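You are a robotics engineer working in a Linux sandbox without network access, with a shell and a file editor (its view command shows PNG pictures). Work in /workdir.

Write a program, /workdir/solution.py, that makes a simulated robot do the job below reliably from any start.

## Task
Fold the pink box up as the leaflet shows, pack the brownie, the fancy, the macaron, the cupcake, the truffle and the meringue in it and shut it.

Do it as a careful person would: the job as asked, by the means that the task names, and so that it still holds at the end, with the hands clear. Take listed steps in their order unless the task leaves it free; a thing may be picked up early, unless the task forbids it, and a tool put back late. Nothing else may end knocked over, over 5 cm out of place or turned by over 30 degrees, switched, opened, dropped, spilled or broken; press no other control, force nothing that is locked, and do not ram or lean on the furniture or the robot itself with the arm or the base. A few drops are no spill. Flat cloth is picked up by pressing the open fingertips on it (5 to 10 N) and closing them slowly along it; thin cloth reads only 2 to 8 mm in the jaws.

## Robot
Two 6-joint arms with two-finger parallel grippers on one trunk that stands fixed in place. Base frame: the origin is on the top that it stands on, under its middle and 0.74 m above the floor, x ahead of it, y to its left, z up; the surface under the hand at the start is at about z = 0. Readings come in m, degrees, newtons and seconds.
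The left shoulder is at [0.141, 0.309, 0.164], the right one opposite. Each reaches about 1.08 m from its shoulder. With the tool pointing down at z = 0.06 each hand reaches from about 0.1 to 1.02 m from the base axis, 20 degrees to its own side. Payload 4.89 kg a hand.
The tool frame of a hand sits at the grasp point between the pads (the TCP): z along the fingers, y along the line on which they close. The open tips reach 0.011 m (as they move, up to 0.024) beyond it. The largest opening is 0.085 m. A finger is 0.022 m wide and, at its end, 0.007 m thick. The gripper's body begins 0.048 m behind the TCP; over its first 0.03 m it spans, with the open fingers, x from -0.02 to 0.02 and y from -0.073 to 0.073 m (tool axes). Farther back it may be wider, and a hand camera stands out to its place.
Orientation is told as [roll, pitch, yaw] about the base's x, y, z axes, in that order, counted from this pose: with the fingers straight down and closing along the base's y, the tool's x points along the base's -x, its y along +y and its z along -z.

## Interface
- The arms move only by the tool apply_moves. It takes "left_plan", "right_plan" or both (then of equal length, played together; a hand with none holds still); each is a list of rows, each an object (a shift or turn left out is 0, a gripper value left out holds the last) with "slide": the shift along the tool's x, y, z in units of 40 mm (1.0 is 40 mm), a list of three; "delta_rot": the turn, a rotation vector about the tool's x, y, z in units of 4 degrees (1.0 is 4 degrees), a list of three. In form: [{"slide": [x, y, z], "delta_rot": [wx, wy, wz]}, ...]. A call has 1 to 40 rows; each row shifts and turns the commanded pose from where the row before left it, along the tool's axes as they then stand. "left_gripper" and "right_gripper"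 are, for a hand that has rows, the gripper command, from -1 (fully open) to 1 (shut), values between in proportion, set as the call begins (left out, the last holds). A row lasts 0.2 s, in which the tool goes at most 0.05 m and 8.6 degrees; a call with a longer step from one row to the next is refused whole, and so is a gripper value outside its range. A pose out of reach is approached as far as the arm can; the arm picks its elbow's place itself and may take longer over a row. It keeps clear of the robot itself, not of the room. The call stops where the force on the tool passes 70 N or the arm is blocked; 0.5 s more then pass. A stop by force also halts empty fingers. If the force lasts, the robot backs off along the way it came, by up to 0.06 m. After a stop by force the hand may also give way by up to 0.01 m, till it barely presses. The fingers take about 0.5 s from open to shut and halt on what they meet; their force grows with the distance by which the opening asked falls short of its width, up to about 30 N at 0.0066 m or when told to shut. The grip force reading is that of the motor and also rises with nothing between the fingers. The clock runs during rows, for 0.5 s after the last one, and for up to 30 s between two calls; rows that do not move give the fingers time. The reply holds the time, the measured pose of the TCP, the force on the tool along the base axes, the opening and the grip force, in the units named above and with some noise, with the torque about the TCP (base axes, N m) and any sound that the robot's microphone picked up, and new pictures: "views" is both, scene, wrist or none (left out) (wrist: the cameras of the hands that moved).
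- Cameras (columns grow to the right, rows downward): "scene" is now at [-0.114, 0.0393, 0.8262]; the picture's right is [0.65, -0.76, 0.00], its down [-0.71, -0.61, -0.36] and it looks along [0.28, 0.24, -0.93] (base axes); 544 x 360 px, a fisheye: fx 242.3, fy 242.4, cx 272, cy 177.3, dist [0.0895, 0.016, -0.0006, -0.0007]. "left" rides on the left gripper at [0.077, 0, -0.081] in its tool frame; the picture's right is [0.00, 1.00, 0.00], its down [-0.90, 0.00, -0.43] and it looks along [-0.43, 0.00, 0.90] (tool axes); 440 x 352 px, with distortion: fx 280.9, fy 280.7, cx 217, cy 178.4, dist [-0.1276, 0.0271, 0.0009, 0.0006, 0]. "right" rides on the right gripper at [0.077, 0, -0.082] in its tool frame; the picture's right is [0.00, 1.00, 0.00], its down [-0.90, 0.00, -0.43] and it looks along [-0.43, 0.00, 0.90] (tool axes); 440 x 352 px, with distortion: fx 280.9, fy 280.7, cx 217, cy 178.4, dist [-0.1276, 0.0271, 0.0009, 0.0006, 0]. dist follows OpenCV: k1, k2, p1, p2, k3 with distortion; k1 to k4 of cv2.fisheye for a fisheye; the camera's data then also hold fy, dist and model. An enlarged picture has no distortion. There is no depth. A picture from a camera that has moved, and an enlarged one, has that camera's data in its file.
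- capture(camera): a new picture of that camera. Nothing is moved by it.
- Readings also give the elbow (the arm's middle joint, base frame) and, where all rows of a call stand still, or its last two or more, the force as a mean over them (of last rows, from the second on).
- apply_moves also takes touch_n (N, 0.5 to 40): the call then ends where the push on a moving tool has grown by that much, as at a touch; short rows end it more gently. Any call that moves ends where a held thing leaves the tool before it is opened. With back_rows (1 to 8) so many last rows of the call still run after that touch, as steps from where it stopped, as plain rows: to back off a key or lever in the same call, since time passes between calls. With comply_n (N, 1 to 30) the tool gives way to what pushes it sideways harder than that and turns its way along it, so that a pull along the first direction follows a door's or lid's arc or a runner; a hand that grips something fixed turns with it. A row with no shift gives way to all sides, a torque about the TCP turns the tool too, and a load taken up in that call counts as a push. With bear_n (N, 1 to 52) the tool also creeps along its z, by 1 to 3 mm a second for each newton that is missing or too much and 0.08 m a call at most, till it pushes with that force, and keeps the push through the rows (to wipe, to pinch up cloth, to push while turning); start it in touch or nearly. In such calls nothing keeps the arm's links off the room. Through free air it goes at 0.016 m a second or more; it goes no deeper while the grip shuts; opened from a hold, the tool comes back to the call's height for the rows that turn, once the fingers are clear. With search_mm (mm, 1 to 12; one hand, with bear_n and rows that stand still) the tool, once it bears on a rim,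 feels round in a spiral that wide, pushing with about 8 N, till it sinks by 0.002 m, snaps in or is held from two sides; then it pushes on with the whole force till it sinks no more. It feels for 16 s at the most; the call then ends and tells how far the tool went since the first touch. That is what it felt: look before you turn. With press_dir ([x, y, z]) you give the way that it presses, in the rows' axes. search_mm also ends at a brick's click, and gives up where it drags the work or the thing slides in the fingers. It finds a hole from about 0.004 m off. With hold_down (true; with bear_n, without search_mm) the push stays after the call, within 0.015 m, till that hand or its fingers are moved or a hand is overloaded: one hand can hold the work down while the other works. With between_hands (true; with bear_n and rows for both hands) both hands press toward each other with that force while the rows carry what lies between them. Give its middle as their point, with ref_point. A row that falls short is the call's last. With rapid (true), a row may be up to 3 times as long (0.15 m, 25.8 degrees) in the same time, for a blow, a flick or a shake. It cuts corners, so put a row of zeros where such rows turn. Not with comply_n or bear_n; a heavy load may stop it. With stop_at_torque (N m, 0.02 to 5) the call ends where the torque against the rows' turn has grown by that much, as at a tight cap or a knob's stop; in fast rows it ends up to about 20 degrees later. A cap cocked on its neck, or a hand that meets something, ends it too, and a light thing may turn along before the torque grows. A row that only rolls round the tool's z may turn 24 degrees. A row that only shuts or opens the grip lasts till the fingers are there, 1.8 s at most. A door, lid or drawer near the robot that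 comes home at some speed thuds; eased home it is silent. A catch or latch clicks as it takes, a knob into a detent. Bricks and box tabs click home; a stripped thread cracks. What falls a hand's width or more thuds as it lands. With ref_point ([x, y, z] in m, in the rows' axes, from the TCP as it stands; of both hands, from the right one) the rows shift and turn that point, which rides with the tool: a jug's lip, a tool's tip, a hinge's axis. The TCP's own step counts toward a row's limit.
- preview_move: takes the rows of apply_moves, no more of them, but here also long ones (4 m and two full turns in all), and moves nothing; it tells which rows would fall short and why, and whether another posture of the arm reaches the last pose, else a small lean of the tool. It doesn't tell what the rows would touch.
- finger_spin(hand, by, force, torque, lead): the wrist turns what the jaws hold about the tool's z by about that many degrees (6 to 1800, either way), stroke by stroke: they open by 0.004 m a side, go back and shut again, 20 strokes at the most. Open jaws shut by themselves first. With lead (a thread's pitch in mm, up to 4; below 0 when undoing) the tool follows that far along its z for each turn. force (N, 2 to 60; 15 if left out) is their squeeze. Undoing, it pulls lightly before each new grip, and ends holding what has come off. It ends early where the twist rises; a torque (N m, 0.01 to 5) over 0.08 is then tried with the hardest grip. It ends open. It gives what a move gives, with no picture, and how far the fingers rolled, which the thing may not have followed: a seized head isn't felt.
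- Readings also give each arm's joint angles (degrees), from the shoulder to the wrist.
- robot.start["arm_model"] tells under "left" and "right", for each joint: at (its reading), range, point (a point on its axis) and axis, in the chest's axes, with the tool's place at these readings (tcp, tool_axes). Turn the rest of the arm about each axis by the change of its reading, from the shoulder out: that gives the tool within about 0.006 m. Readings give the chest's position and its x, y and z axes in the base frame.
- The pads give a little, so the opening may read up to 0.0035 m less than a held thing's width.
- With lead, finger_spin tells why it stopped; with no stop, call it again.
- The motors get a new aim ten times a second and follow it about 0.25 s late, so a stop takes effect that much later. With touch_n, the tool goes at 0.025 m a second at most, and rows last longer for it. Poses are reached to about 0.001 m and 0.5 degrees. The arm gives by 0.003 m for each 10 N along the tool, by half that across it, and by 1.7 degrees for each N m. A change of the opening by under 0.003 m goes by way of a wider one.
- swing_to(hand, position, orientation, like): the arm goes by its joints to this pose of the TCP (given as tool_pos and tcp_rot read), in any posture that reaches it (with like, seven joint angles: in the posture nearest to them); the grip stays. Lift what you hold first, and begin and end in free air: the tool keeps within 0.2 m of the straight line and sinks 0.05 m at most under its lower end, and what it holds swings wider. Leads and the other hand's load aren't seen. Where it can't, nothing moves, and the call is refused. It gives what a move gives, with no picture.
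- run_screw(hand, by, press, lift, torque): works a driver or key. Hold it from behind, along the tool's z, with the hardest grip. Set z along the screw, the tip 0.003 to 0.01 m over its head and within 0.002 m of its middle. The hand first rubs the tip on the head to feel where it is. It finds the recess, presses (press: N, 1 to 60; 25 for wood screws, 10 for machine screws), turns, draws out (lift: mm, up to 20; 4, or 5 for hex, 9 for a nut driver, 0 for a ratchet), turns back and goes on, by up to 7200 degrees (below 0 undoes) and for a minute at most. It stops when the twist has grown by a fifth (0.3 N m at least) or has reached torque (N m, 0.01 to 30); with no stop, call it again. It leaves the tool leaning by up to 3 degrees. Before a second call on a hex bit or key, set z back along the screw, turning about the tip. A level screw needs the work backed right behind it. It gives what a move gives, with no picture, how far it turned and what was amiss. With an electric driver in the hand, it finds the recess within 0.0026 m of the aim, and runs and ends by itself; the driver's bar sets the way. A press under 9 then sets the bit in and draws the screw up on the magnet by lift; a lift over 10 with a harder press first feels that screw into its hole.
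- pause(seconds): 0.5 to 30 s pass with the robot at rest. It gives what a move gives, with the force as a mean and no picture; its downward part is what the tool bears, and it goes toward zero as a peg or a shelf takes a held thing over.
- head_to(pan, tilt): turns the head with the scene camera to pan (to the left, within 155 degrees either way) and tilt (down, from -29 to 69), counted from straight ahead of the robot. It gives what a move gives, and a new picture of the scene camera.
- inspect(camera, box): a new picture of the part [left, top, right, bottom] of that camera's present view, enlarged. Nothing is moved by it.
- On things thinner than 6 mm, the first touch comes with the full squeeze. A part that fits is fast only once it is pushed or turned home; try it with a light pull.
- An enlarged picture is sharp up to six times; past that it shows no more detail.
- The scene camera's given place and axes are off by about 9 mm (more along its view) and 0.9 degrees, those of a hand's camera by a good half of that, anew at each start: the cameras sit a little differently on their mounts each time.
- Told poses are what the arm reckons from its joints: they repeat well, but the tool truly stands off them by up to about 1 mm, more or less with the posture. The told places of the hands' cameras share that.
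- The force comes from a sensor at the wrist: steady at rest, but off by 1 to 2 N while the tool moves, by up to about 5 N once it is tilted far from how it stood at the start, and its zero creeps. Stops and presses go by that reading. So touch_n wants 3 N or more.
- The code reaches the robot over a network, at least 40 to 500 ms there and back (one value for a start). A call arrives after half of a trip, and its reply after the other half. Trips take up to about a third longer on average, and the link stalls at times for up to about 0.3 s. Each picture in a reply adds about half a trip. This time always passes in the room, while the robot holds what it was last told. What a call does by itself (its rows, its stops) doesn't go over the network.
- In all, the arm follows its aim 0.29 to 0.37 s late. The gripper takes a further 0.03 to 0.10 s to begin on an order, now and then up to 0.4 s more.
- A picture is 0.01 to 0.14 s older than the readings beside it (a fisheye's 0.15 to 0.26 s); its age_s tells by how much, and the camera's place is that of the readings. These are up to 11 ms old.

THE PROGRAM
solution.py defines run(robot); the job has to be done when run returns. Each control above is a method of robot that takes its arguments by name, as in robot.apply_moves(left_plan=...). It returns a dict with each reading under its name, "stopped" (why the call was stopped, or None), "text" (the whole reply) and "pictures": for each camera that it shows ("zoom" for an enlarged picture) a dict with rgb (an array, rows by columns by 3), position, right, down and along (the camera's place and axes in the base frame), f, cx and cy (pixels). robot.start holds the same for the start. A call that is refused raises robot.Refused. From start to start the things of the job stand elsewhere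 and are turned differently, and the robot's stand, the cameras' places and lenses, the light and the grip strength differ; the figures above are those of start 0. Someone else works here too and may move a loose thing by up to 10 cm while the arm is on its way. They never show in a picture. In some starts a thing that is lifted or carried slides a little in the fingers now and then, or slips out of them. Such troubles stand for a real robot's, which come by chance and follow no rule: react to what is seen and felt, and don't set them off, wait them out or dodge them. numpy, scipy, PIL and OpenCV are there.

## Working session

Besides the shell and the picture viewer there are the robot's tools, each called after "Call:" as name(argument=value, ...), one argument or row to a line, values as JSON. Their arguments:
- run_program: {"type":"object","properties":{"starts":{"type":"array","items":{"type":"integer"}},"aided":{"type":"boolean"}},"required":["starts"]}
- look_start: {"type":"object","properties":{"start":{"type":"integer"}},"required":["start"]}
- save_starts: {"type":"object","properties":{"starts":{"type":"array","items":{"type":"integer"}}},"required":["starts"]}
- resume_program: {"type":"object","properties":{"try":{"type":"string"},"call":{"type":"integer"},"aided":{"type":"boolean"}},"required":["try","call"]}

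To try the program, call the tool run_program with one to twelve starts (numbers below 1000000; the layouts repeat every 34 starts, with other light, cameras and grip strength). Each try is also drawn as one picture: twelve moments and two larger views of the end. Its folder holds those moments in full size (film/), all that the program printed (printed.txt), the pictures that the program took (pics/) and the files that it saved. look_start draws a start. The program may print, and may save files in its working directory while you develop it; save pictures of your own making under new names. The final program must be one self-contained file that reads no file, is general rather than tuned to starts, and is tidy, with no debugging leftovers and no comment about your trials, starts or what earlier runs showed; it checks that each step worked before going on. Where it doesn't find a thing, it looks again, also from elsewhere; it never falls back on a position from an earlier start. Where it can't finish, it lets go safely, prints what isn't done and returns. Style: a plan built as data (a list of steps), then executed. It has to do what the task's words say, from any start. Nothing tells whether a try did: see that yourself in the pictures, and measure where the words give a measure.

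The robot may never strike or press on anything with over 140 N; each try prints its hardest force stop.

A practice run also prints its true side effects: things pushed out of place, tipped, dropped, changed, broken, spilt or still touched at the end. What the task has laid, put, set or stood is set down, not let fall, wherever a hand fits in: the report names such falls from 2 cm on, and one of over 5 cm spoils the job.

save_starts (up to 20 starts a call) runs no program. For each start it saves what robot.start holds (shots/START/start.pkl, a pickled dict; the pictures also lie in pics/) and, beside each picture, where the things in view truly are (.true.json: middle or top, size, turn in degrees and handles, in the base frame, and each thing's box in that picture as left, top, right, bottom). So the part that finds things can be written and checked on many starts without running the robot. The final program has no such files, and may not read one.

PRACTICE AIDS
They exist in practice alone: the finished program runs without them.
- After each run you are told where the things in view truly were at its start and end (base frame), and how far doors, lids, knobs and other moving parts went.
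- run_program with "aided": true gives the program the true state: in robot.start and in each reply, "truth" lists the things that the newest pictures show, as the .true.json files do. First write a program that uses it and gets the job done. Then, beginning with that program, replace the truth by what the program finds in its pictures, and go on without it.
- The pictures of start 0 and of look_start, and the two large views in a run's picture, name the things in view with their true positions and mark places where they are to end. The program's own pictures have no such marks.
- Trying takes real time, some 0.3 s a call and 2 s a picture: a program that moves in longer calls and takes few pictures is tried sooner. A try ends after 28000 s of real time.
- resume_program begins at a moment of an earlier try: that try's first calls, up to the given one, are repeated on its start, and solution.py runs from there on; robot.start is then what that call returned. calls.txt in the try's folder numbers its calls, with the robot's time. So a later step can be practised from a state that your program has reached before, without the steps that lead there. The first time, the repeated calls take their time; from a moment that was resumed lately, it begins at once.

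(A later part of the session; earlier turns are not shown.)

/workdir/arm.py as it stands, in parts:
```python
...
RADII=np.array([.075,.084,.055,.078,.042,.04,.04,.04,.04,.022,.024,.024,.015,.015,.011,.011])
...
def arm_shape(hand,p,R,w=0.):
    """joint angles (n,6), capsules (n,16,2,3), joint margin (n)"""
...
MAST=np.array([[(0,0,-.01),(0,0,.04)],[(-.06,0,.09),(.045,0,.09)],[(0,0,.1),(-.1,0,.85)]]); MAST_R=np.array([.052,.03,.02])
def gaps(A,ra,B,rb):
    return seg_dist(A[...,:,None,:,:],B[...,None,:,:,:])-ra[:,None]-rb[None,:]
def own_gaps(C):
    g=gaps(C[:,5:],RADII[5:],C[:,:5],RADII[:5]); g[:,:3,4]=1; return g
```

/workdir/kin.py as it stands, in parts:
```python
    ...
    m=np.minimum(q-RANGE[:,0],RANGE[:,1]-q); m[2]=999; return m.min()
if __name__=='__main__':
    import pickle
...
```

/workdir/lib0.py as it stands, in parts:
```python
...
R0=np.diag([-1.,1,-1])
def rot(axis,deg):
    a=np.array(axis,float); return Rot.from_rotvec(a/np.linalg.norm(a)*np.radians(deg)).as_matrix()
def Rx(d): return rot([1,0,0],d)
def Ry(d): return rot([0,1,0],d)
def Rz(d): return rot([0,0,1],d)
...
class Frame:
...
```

View /workdir/tmp/m.png

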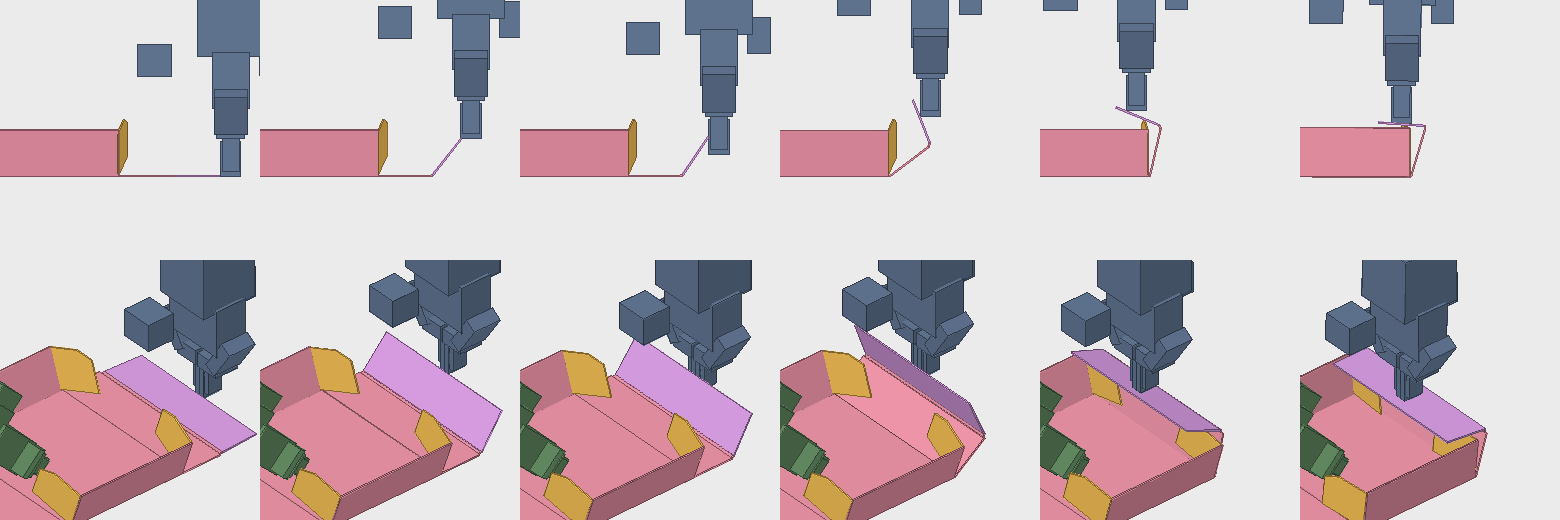

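```bash
cd /workdir; cat > search.py <<'E'
import sys,itertools,pickle
from lib0 import *; from arm import *; from sur import PARTS
AB={''.join(w[0] for w in p[0].split()):p for p in PARTS}
def panel_T(k,ang):
    n,par,pv,ax,poly,_=AB[k]
    if par is None: return I,np.zeros(3)
    M,o=panel_T(''.join(w[0] for w in par.split()),ang); Q=rot(ax,ang.get(k,0)); p=np.array([*pv,0.])
    return M@Q,o+M@(p-Q@p)
def pts(ang,keys=AB):
    out=[]
    for k in keys:
        P=np.array([(*p,0) for p in AB[k][4]],float); M,o=panel_T(k,ang)
        for a,b in zip(P,np.roll(P,1,0)): out.append(np.linspace(a,b,int(np.linalg.norm(a-b)/25)+2)[:-1]@M.T+o)
    return np.concatenate(out)/1000
LX=.28
def leaf(P,r=0): return np.minimum((LX-P[...,0]+.65*P[...,2])*.84,9)-r
def box_ok(P):
    up=P[P[:,2]>.002]
    return min(leaf(P).min(),(np.hypot(up[:,0],up[:,1])-.05).min(),(np.hypot(up[:,0]-.06,up[:,1]+.42)-.075).min(),gaps(np.stack([up,up+1e-4],1),np.zeros(len(up)),MAST[1:],MAST_R[1:]).min())
S2=dict(ls=70,rs=70); S3=dict(S2,lfe=80,rfe=80,lbe=80,rbe=80); S5=dict(ls=90,rs=90,lfe=90,rfe=90,lbe=80,rbe=80,fw=90,wt=90,iw=90)
def edge(k,c,n,w,state,holds):
    n=np.array([*n,0.]); t=np.cross([0,0,1],n); a0=np.degrees(np.arctan2(n[1],n[0])); opts=[]
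    for cc in c:
      cc=np.array([*cc,0.])
      for yaw in (0,90,180,-90):
        for side in (-40,-25,0,25,40):
            for back in (0,25):
                Ra=Rz(a0)@Rx(side)@Rz(yaw); Rb=Rz(a0)@Ry(back)@Rx(side)@Rz(yaw)
                opts.append(((tuple(cc[:2].tolist()),yaw,side,back),[(cc+n*(w+18)+[0,0,3],Ra),(cc+n*(w*.5+11)+[0,0,45],Ra),(cc-n*25+[0,0,15],Rb)],0,abs(side)*.0002))
    return dict(states=[dict(state,**{k:a}) for a in (8,45,90)],fold=opts,holds=holds)
def ear(k,sx,sy,state):
    opts=[]
    for yaw in (0,90,180,-90):
        for tx,ty in itertools.product((-25,0,25),repeat=2):
            R=Rx(tx)@Ry(ty)@Rz(yaw); opts.append(((yaw,tx,ty),[(np.array([sx*x,sy*y,28.]),R) for x,y in ((138,115),(55,95),(85,40))],0,np.hypot(tx,ty)*.0003))
    return dict(states=[dict(state,**{k:0})],fold=opts,holds=[(-sx*50,-sy*30),(-sx*50,sy*20),(0,-sy*40),(0,-sy*110),(0,-sy*160)])
def front():
    e=edge('iw',[(0,136)],(0,1),50,S3,[(0,-45),(-35,-35),(35,-35)])
    e['states']=[dict(S3,fw=a,iw=b) for a,b in ((3,8),(40,30),(90,30))]; opts=[]
    for yaw in (0,180):
        for side in (-15,0,15):
            R=Ry(side)@Rz(yaw); opts.append(((yaw,side),[(np.array([0,200,3.]),R),(np.array([0,115,35.]),Rx(-40)@R),(np.array([0,62,25.]),R)],.035,abs(side)*.0004))
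    e['fold']=opts; return e
OPS={'ls':edge('ls',[(101,0),(101,50)],(1,0),52,{},[(-50,0),(-50,50),(0,0),(0,50),(0,-40)]),
'rs':edge('rs',[(-101,0),(-101,-50),(-101,50)],(-1,0),52,dict(ls=70),[(60,0),(60,50),(0,0),(30,50)]),
'lfe':ear('lfe',1,1,S2),'rfe':ear('rfe',-1,1,S2),'lbe':ear('lbe',1,-1,S3),'rbe':ear('rbe',-1,-1,S3),'fw':front(),
'llw':edge('llw',[(97.5,-200),(97.5,-245)],(1,0),44,S5,[(x,y) for x in (-70,-20) for y in (-165,-250)]),
'rlw':edge('rlw',[(-97.5,-200),(-97.5,-245)],(-1,0),44,S5,[(x,y) for x in (60,20) for y in (-165,-250)]),
'lf':edge('lf',[(0,-284),(55,-284),(-55,-284)],(0,-1),44,S5,[(x,y) for x in (-55,0,55) for y in (-165,-200)])}
HR=[(t,az,yaw,Rz(az)@Ry(t)@Rz(yaw)) for t in (0,25,45) for az in range(0,360,45) for yaw in ((0,180) if t else (0,))]
def shapes(h,B,P,R,w):
    W=B.R@R@R0; p=B.o+P@B.R.T/1000-W[:,:,2]*.024
    q,C,m=arm_shape(h,p,W,w)
    g=np.minimum.reduce([gaps(C[:,4:],RADII[4:],MAST,MAST_R).min((1,2)),own_gaps(C).min((1,2)),leaf(C[:,8:],RADII[8:,None]).min((1,2)),(m-3)*.004])
    return C,g
def prep(op):
    BP=np.concatenate([pts(a) for a in op['states']]); op['BP']=BP; up=BP[BP[:,2]>.02]; U=np.stack([up,up+1e-4],1)
    H=[(p,t) for p in op['holds'] for t in HR]; C,_=shapes('left',Frame(0,0,0),np.array([(*p,6) for p,t in H],float),np.array([t[3] for p,t in H]),0)
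    ok=gaps(C[:,8:],RADII[8:],U,np.zeros(len(U))).min((1,2))>.003
    op['H']=[x for x,o in zip(H,ok) if o]
def best(op,x,y,th):
    B=Frame(x,y,th); g0=box_ok(op['BP']@B.R.T+B.o)
    if g0<.003: return None
    res=(-1,)
    for f,h in (('left','right'),('right','left')):
        F=op['fold']; CF,gf=shapes(f,B,np.array([p for o in F for p,R in o[1]]),np.array([R for o in F for p,R in o[1]]),F[0][2]); gf=gf.reshape(-1,3).min(1); CF=CF.reshape(-1,3,16,2,3)
        fi=np.nonzero(gf>0)[0]
        if not len(fi): continue
        H=op['H']; CH,gh=shapes(h,B,np.array([(*p,6) for p,t in H],float),np.array([t[3] for p,t in H]),0); hi=np.nonzero(gh>0)[0]
        if not len(hi): continue
        rng=np.random.default_rng(0); fi=rng.permutation(fi)[:14]; hi=rng.permutation(hi)[:20]
        G=gaps(CF[fi][:,None,:,1:14],RADII[1:14],CH[hi][None,:,None,1:14],RADII[1:14]).min((2,3,4)); G=np.minimum(G,np.minimum(gf[fi,None],gh[None,hi]))
        sc=np.minimum(G,.025)-np.array([F[i][3] for i in fi])[:,None]-np.array([H[j][1][0]*.00005 for j in hi])
        i,j=np.unravel_index(sc.argmax(),sc.shape)
        if sc[i,j]>res[0]: res=(sc[i,j],G[i,j],f,F[fi[i]][0],H[hi[j]][0],H[hi[j]][1][:3])
    return res
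if __name__=='__main__':
    for k in sys.argv[1:]:
        op=OPS[k]; prep(op); out={}
        TH=(20,0,-20,-40,-60,-80,-100); XS=np.arange(.19,.06,-.02); YS=np.arange(-.07,-.27,-.02)
        print(k,'th',TH,'y -.07..-.25')
        for x in XS:
            line=f'{x:.2f} '
            for th in TH:
                for y in YS:
                    r=out[round(x,2),round(y,2),th]=best(op,x,y,th)
                    line+='.' if r is None else '-' if r[0]==-1 or r[1]<.002 else (r[2][0] if r[1]<.012 else r[2][0].upper())
                line+='|'
            if set(line[5:])-set('.|'): print(line,flush=True)
        pickle.dump(out,open(f'tmp/map_{k}.pkl','wb'))
E
export OMP_NUM_THREADS=1; time (python3 search.py ls rs lfe rfe lbe > tmp/a.txt & python3 search.py rbe fw llw rlw lf > tmp/b.txt; wait); cat tmp/a.txt tmp/b.txt
```

```text
ls th (20, 0, -20, -40, -60, -80, -100) y -.07..-.25
0.11 ..........|----------|..........|..........|..........|..........|..........|
0.09 ..........|llllllllll|LLLLLLLLLL|..........|..........|..........|..........|
0.07 ..........|LLLLLLLLLL|RLLLLLL...|RLLLL.....|..........|RRLLLL....|RrLLLL....|
rs th (20, 0, -20, -40, -60, -80, -100) y -.07..-.25
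0.13 ..........|......RR..|..........|..........|..........|..........|..........|
0.11 ..........|......RR..|........RR|..........|..........|..........|..........|
0.09 ..........|......RRRR|........RR|..........|..........|..........|..........|
0.07 ..........|......RRRR|..........|..........|..........|.......L..|..........|
lfe th (20, 0, -20, -40, -60, -80, -100) y -.07..-.25
0.13 ..........|......LL..|..........|..........|..........|..........|..........|
0.11 ..........|......LL..|......llll|..........|..........|..........|..........|
0.09 ..........|......LLLL|........LL|..........|..........|..........|..........|
0.07 ..........|......LLLL|..........|..........|..........|.....LLL..|......LL..|
rfe th (20, 0, -20, -40, -60, -80, -100) y -.07..-.25
0.13 ..........|......rR..|..........|..........|..........|..........|..........|
0.11 ..........|......rR..|......--ll|..........|..........|..........|..........|
0.09 ..........|......rRRR|........rr|..........|..........|..........|..........|
0.07 ..........|......RRRR|..........|..........|..........|.....LLL..|......LL..|
lbe th (20, 0, -20, -40, -60, -80, -100) y -.07..-.25
0.13 ..........|...LRRRRrl|..........|..........|..........|..........|..........|
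0.11 ..........|....RRRRrl|.....RRLLL|..........|..........|..........|..........|
0.09 ..........|....RRLRll|.....RLLLL|..........|..........|..........|..........|
0.07 ..........|....LLLLLL|.....LL...|..........|..........|.....Rr-..|......RR..|
rbe th (20, 0, -20, -40, -60, -80, -100) y -.07..-.25
0.13 ..........|...RRRRr..|..........|..........|..........|..........|..........|
0.11 ..........|....RRRr..|.....RRRRr|..........|..........|..........|..........|
0.09 ..........|....RRRR--|.....RRRRR|..........|..........|..........|..........|
0.07 ..........|....RRRR--|.....RRRR.|......RR..|..........|.....rRR..|......--..|
fw th (20, 0, -20, -40, -60, -80, -100) y -.07..-.25
0.13 ..........|........--|....LLLlll|..........|..........|..........|..........|
0.11 ..........|.........-|......Llll|..........|..........|..........|..........|
0.09 ..........|.........-|.......lll|.....LLLL.|..........|..........|..........|
0.07 ..........|.........-|..........|......LL..|.....ll...|.....---..|......--..|
llw th (20, 0, -20, -40, -60, -80, -100) y -.07..-.25
0.17 ..........|..........|..........|..........|..........|LLLRRR....|RRLLRRRRRR|
0.15 ..........|..........|LLLLLLLl--|..........|..L.......|LLRRRRR...|RRLRRRRRRR|
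0.13 ..........|...-------|......Lll-|..........|..L.......|...RRRR-..|.RRLRRRRRR|
0.11 ..........|....--l---|........Ll|..........|...l......|....RRR-..|....LRRRR.|
0.09 ..........|....ll---l|..........|..........|...l-.....|....RRR--.|.....RRRR.|
0.07 ..........|....LLLll-|..........|..........|....--....|....RRR--.|.....RRRR.|
rlw th (20, 0, -20, -40, -60, -80, -100) y -.07..-.25
0.17 ..........|..........|..........|..........|..........|.....RRRR.|l.......--|
0.15 ..........|..........|RRRrr-lll.|..........|..RRRRRRRR|....RRRRR.|L.......-r|
0.13 ..........|..........|..RRR---ll|.RRRRRR--l|..RRRRRrR.|...RRRRR..|........rR|
0.11 ..........|..........|....R---ll|..RRRRRRl.|...RRRRR..|....RRRR..|.......LR.|
0.09 ..........|..........|.....r---L|....RRr--.|...RRRRR..|....RRRRR.|......LLL.|
0.07 ..........|....---llL|.....r--l.|.....RRR..|....RRRR..|....RRRRR.|.....LLLL.|
lf th (20, 0, -20, -40, -60, -80, -100) y -.07..-.25
0.17 ..........|..........|..........|..........|..........|RRRRRRRRR.|LRRRRRRRRR|
0.15 ..........|..........|.........-|..........|..RRRRRRRR|RRRRRRRRR.|LLRRRRRRRR|
0.13 ..........|........--|........r-|.......RRR|..RRRRRRR.|...RRRRR..|.LRLRRRRRR|
0.11 ..........|........--|........-r|......RRR.|...RRRRR..|....RRRR..|....LRRRR.|
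0.09 ..........|........--|........-r|....RRRrR.|...RRRRR..|....RRRRR.|.....RRRR.|
0.07 ..........|........--|.......--.|.....RRR..|....RRRR..|....RRRRR.|.....RRRR.|
real	0m13.542s
user	0m17.165s
sys	0m2.539s
```

```bash
cd /workdir && ls && cat lib0.py && cat arm.py
```

```text
arm.py
cam.py
e1.py
kin.py
lib0.py
mont.py
pics
runs
search.py
shots
solution.py
start0
sur.py
tmp
import numpy as np, cv2, json, pickle, time
from scipy.spatial.transform import Rotation as Rot
np.set_printoptions(precision=4,suppress=True,linewidth=200)
R0=np.diag([-1.,1,-1])
def rot(axis,deg):
    a=np.array(axis,float); return Rot.from_rotvec(a/np.linalg.norm(a)*np.radians(deg)).as_matrix()
def Rx(d): return rot([1,0,0],d)
def Ry(d): return rot([0,1,0],d)
def Rz(d): return rot([0,0,1],d)
def rpy(r,p,y): return Rot.from_euler('xyz',[r,p,y],degrees=True).as_matrix()@R0
def to_rpy(R): return Rot.from_matrix(R@R0).as_euler('xyz',degrees=True)
def sind(a): return np.sin(np.radians(a))
def cosd(a): return np.cos(np.radians(a))
def tipz(w): return 0.011+np.sqrt(0.0575**2-(0.037-(0.0853-w)/2)**2)-0.044
def grip(w): return float(np.clip(1-2*w/0.085,-1,1))
class Bot:
    def __init__(s,robot):
        s.r=robot; s.last=robot.start; s.truth={}; s.note(robot.start)
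        if 'left_tool_pos' not in s.last: s.note(robot.pause(seconds=.5))
        s.cmd={}
        for h in ('left','right'):
            p,R=s.pose(h); F=R.T@np.array(s.last[h+'_wrist_force'])
            s.cmd[h]=(p-(R@(F*[.00015,.00015,.0003]) if np.linalg.norm(F)>5 else 0),R)
    def note(s,r):
        if 'left_tool_pos' in r: s.last=r
        s.seen=[]
        for t in r.get('truth') or []: s.truth[t['name']]=t; s.seen.append(t['name'])
        return r
    def pose(s,h): return np.array(s.last[h+'_tool_pos']),rpy(*s.last[h+'_tcp_rot'])
    def state(s):
        t=s.truth
        if 'pink box' not in t: return ''
        x=t['pink box']
        ab=lambda k:''.join(w[0] for w in k[9:].split())
        return f"B{x['centre']} {x['yaw']%360-180:.0f} t{x['tilt']} "+' '.join(f"{ab(k)}={t[k]['now']:.0f}" for k in s.seen if 'now' in t[k] and abs(t[k]['now'])>0.5)
    def move(s,left=None,right=None,step=0.04,turn=8,still=0,q=False,**kw):
        W={h:w for h,w in (('left',left),('right',right)) if w is not None}
        n=max(len(w) for w in W.values())+still
        cur={h:s.cmd[h] for h in W}; rows={h:[] for h in W}; path={h:[cur[h]] for h in W}
        for i in range(n):
            tgt={h:W[h][min(i,len(W[h])-1)] for h in W}
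            k=1
            for h in W:
                k=max(k,np.ceil(np.linalg.norm(np.array(tgt[h][0])-cur[h][0])/step-1e-6),np.ceil(np.degrees(Rot.from_matrix(cur[h][1].T@tgt[h][1]).magnitude())/turn-1e-6))
            for h in W:
                p,R=cur[h]; d=(np.array(tgt[h][0])-p)/k; w=Rot.from_matrix(R.T@tgt[h][1]).as_rotvec()/k
                for j in range(int(k)):
                    rows[h].append({'slide':(R.T@d/0.04).tolist(),'delta_rot':(np.degrees(w)/4).tolist()})
                    R=R@Rot.from_rotvec(w).as_matrix(); p=p+d; path[h].append((p,R))
                cur[h]=(np.array(tgt[h][0],float),tgt[h][1])
        N=len(next(iter(rows.values())))
        for a in range(0,N,40):
            k2=dict(kw)
            if a+40<N: k2.pop('views',None)
            r=s.note(s.r.apply_moves(**{h+'_plan':rows[h][a:a+40] for h in W},**k2))
            ex=[l for l in r['text'].split('\n') if not l.startswith(('left_','right_','chest','head','time_s','right joints','left joints','pictures'))]
            if ex: print('  !!',[e[:170] for e in ex])
            bad=False
            for h in W:
                s.cmd[h]=path[h][min(a+40,N)]
                if r['stopped'] or h+' hand out of reach' in r['text']: s.cmd[h]=s.pose(h); bad=True
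            if bad: break
        if not q:
            o=''
            for h in ('left','right'):
                p,R=s.pose(h)
                o+=f" {h[0].upper()}"+(f" e{((p-cur[h][0])*1000).round(1)} o{r[h+'_opening']*1000:.1f}" if h in W else '')+f" F{r[h+'_wrist_force']}"
            print(f"{r['time_s']:.0f}"+o.replace(', ',',').replace('  ',' '),s.state())
        return r
class Frame:
    def __init__(s,x,y,th): s.o=np.array([x,y,0.]); s.R=Rz(th)
    def __call__(s,p,R,tool=(0,0,24.2)):
        """p, tool in mm; R is turn from the reference pose in box axes"""
        W=s.R@R@R0
        return (s.o+(s.R@np.array(p,float)-W@np.array(tool,float))/1000,W)
    def inv(s,pose,tool=(0,0,24.2)): return s.R.T@((pose[0]-s.o)*1000+pose[1]@np.array(tool,float))
I=np.eye(3)
def rows_to(p,R,ways,step=0.04,turn=8):
    rows=[];poses=[]
    for tp,tR in ways:
        tp=np.array(tp,float)
        k=int(max(1,np.ceil(np.linalg.norm(tp-p)/step),np.ceil(np.degrees(Rot.from_matrix(R.T@tR).magnitude())/turn)))
        d=(tp-p)/k; w=Rot.from_matrix(R.T@tR).as_rotvec()/k; dR=Rot.from_rotvec(w).as_matrix()
        for j in range(k):
            rows.append({'slide':(R.T@d/0.04).tolist(),'delta_rot':(np.degrees(w)/4).tolist()})
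            R=R@dR; p=p+d; poses.append((p,R))
    return rows,poses
import numpy as np
ARM_FOOT = np.array([0.06, -0.42, 0.164])
JOINT_RANGE = np.array([[-170, 170], [-95, 112], [2, 164], [-66, 273], [8, 170], [-175, 175.]])
def tip_reach(w): return np.sqrt(0.0575**2-(0.037-(0.0853-w)/2)**2)-0.033
NAMES=['base','shoulder','upper','elbow','fore','w1','w2','w3','body','palm','back','cam','linkA','linkB','fingA','fingB']
RADII=np.array([.075,.084,.055,.078,.042,.04,.04,.04,.04,.022,.024,.024,.015,.015,.011,.011])
def hand_capsules(w):
    t=tip_reach(w); c=[[(0,0,-.18),(0,0,-.115)],[(0,-.02,-.07),(0,.02,-.07)],[(-.038,0,-.11),(-.038,0,-.095)],[(.082,-.005,-.1),(.082,.005,-.1)]]
    c+=[[(0,s*(w/2+.022),t-.054),(0,s*(.051+w*.12),-.065-w*.25)] for s in (1,-1)]
    c+=[[(0,s*(w/2+.004),t-.009),(0,s*(w/2+.007),t-.05)] for s in (1,-1)]
    return np.array(c)
def arm_shape(hand,p,R,w=0.):
    """joint angles (n,6), capsules (n,16,2,3), joint margin (n)"""
    p=np.atleast_2d(p).astype(float); R=np.asarray(R).reshape(-1,3,3)
    H=p[:,None,None]+np.einsum('nij,cej->ncei',R,hand_capsules(w))
    m=np.array([1,-1,1.]) if hand=='left' else np.ones(3)
    p=p*m; x=R[:,:,0]*m; z=R[:,:,2]*m
    w3=p-.242*z-ARM_FOOT; r=np.hypot(w3[:,0],w3[:,1])
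    a=np.arctan2(w3[:,1],w3[:,0])-np.arcsin(np.minimum(.134/r,1))
    fw=np.stack([np.cos(a),np.sin(a),0*a],1); lat=np.stack([-np.sin(a),np.cos(a),0*a],1); up=np.array([0,0,1.])
    dot=lambda u,v:(u*v).sum(-1)
    e=np.arcsin(np.clip(-dot(z,lat),-1,1)); th=np.arctan2(-dot(z,fw),-z[:,2])
    d=fw*np.cos(th)[:,None]-up*np.sin(th)[:,None]
    w2=w3-.1*d; w1=w2-.127*lat
    u,v=dot(w1,fw),w1[:,2]; c=np.clip((u*u+v*v-.425**2-.392**2)/(2*.425*.392),-1,1); q3=np.arccos(c)
    q2=np.arctan2(u,v)-np.arctan2(.392*np.sin(q3),.425+.392*c)
    q6=np.arctan2(dot(x,np.cross(-z,d)),-dot(x,d))
    q=np.degrees(np.stack([a,q2,q3,q2+q3-th,e+np.pi/2,q6],1))
    ua=fw*np.sin(q2)[:,None]+up*np.cos(q2)[:,None]; el=.425*ua; fa=(w1-el-.007*lat)/.392
    o=0*fw
    C=np.stack([np.stack(s,1) for s in ((o-.1*up,o+.02*up),(.038*lat,.158*lat),(.138*lat,.138*lat+.4*ua),(el+.027*lat,el+.147*lat),(el+.007*lat,w1),(w1-.02*lat,w1+.12*lat),(w2-.01*d,w3+.01*d),(w3-.02*z,w3+.06*z))],1)
    C=(C+ARM_FOOT)*m
    mar=np.minimum(q-JOINT_RANGE[:,0],JOINT_RANGE[:,1]-q).min(1); mar[r<.16]=-1
    return q,np.concatenate([C,H],1),mar
def seg_dist(A,B):
    p,q=A[...,0,:],B[...,0,:]; d1=A[...,1,:]-p; d2=B[...,1,:]-q; r=p-q
    dot=lambda u,v:np.einsum('...i,...i->...',u,v)
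    a,e,f,c,b=dot(d1,d1),dot(d2,d2),dot(d2,r),dot(d1,r),dot(d1,d2)
    s=np.clip((b*f-c*e)/(a*e-b*b+1e-14),0,1); t=np.clip((b*s+f)/e,0,1); s=np.clip((b*t-c)/a,0,1)
    v=r+s[...,None]*d1-t[...,None]*d2
    return np.sqrt(dot(v,v))
MAST=np.array([[(0,0,-.01),(0,0,.04)],[(-.06,0,.09),(.045,0,.09)],[(0,0,.1),(-.1,0,.85)]]); MAST_R=np.array([.052,.03,.02])
def gaps(A,ra,B,rb):
    return seg_dist(A[...,:,None,:,:],B[...,None,:,:,:])-ra[:,None]-rb[None,:]
def own_gaps(C):
    g=gaps(C[:,5:],RADII[5:],C[:,:5],RADII[:5]); g[:,:3,4]=1; return g
```

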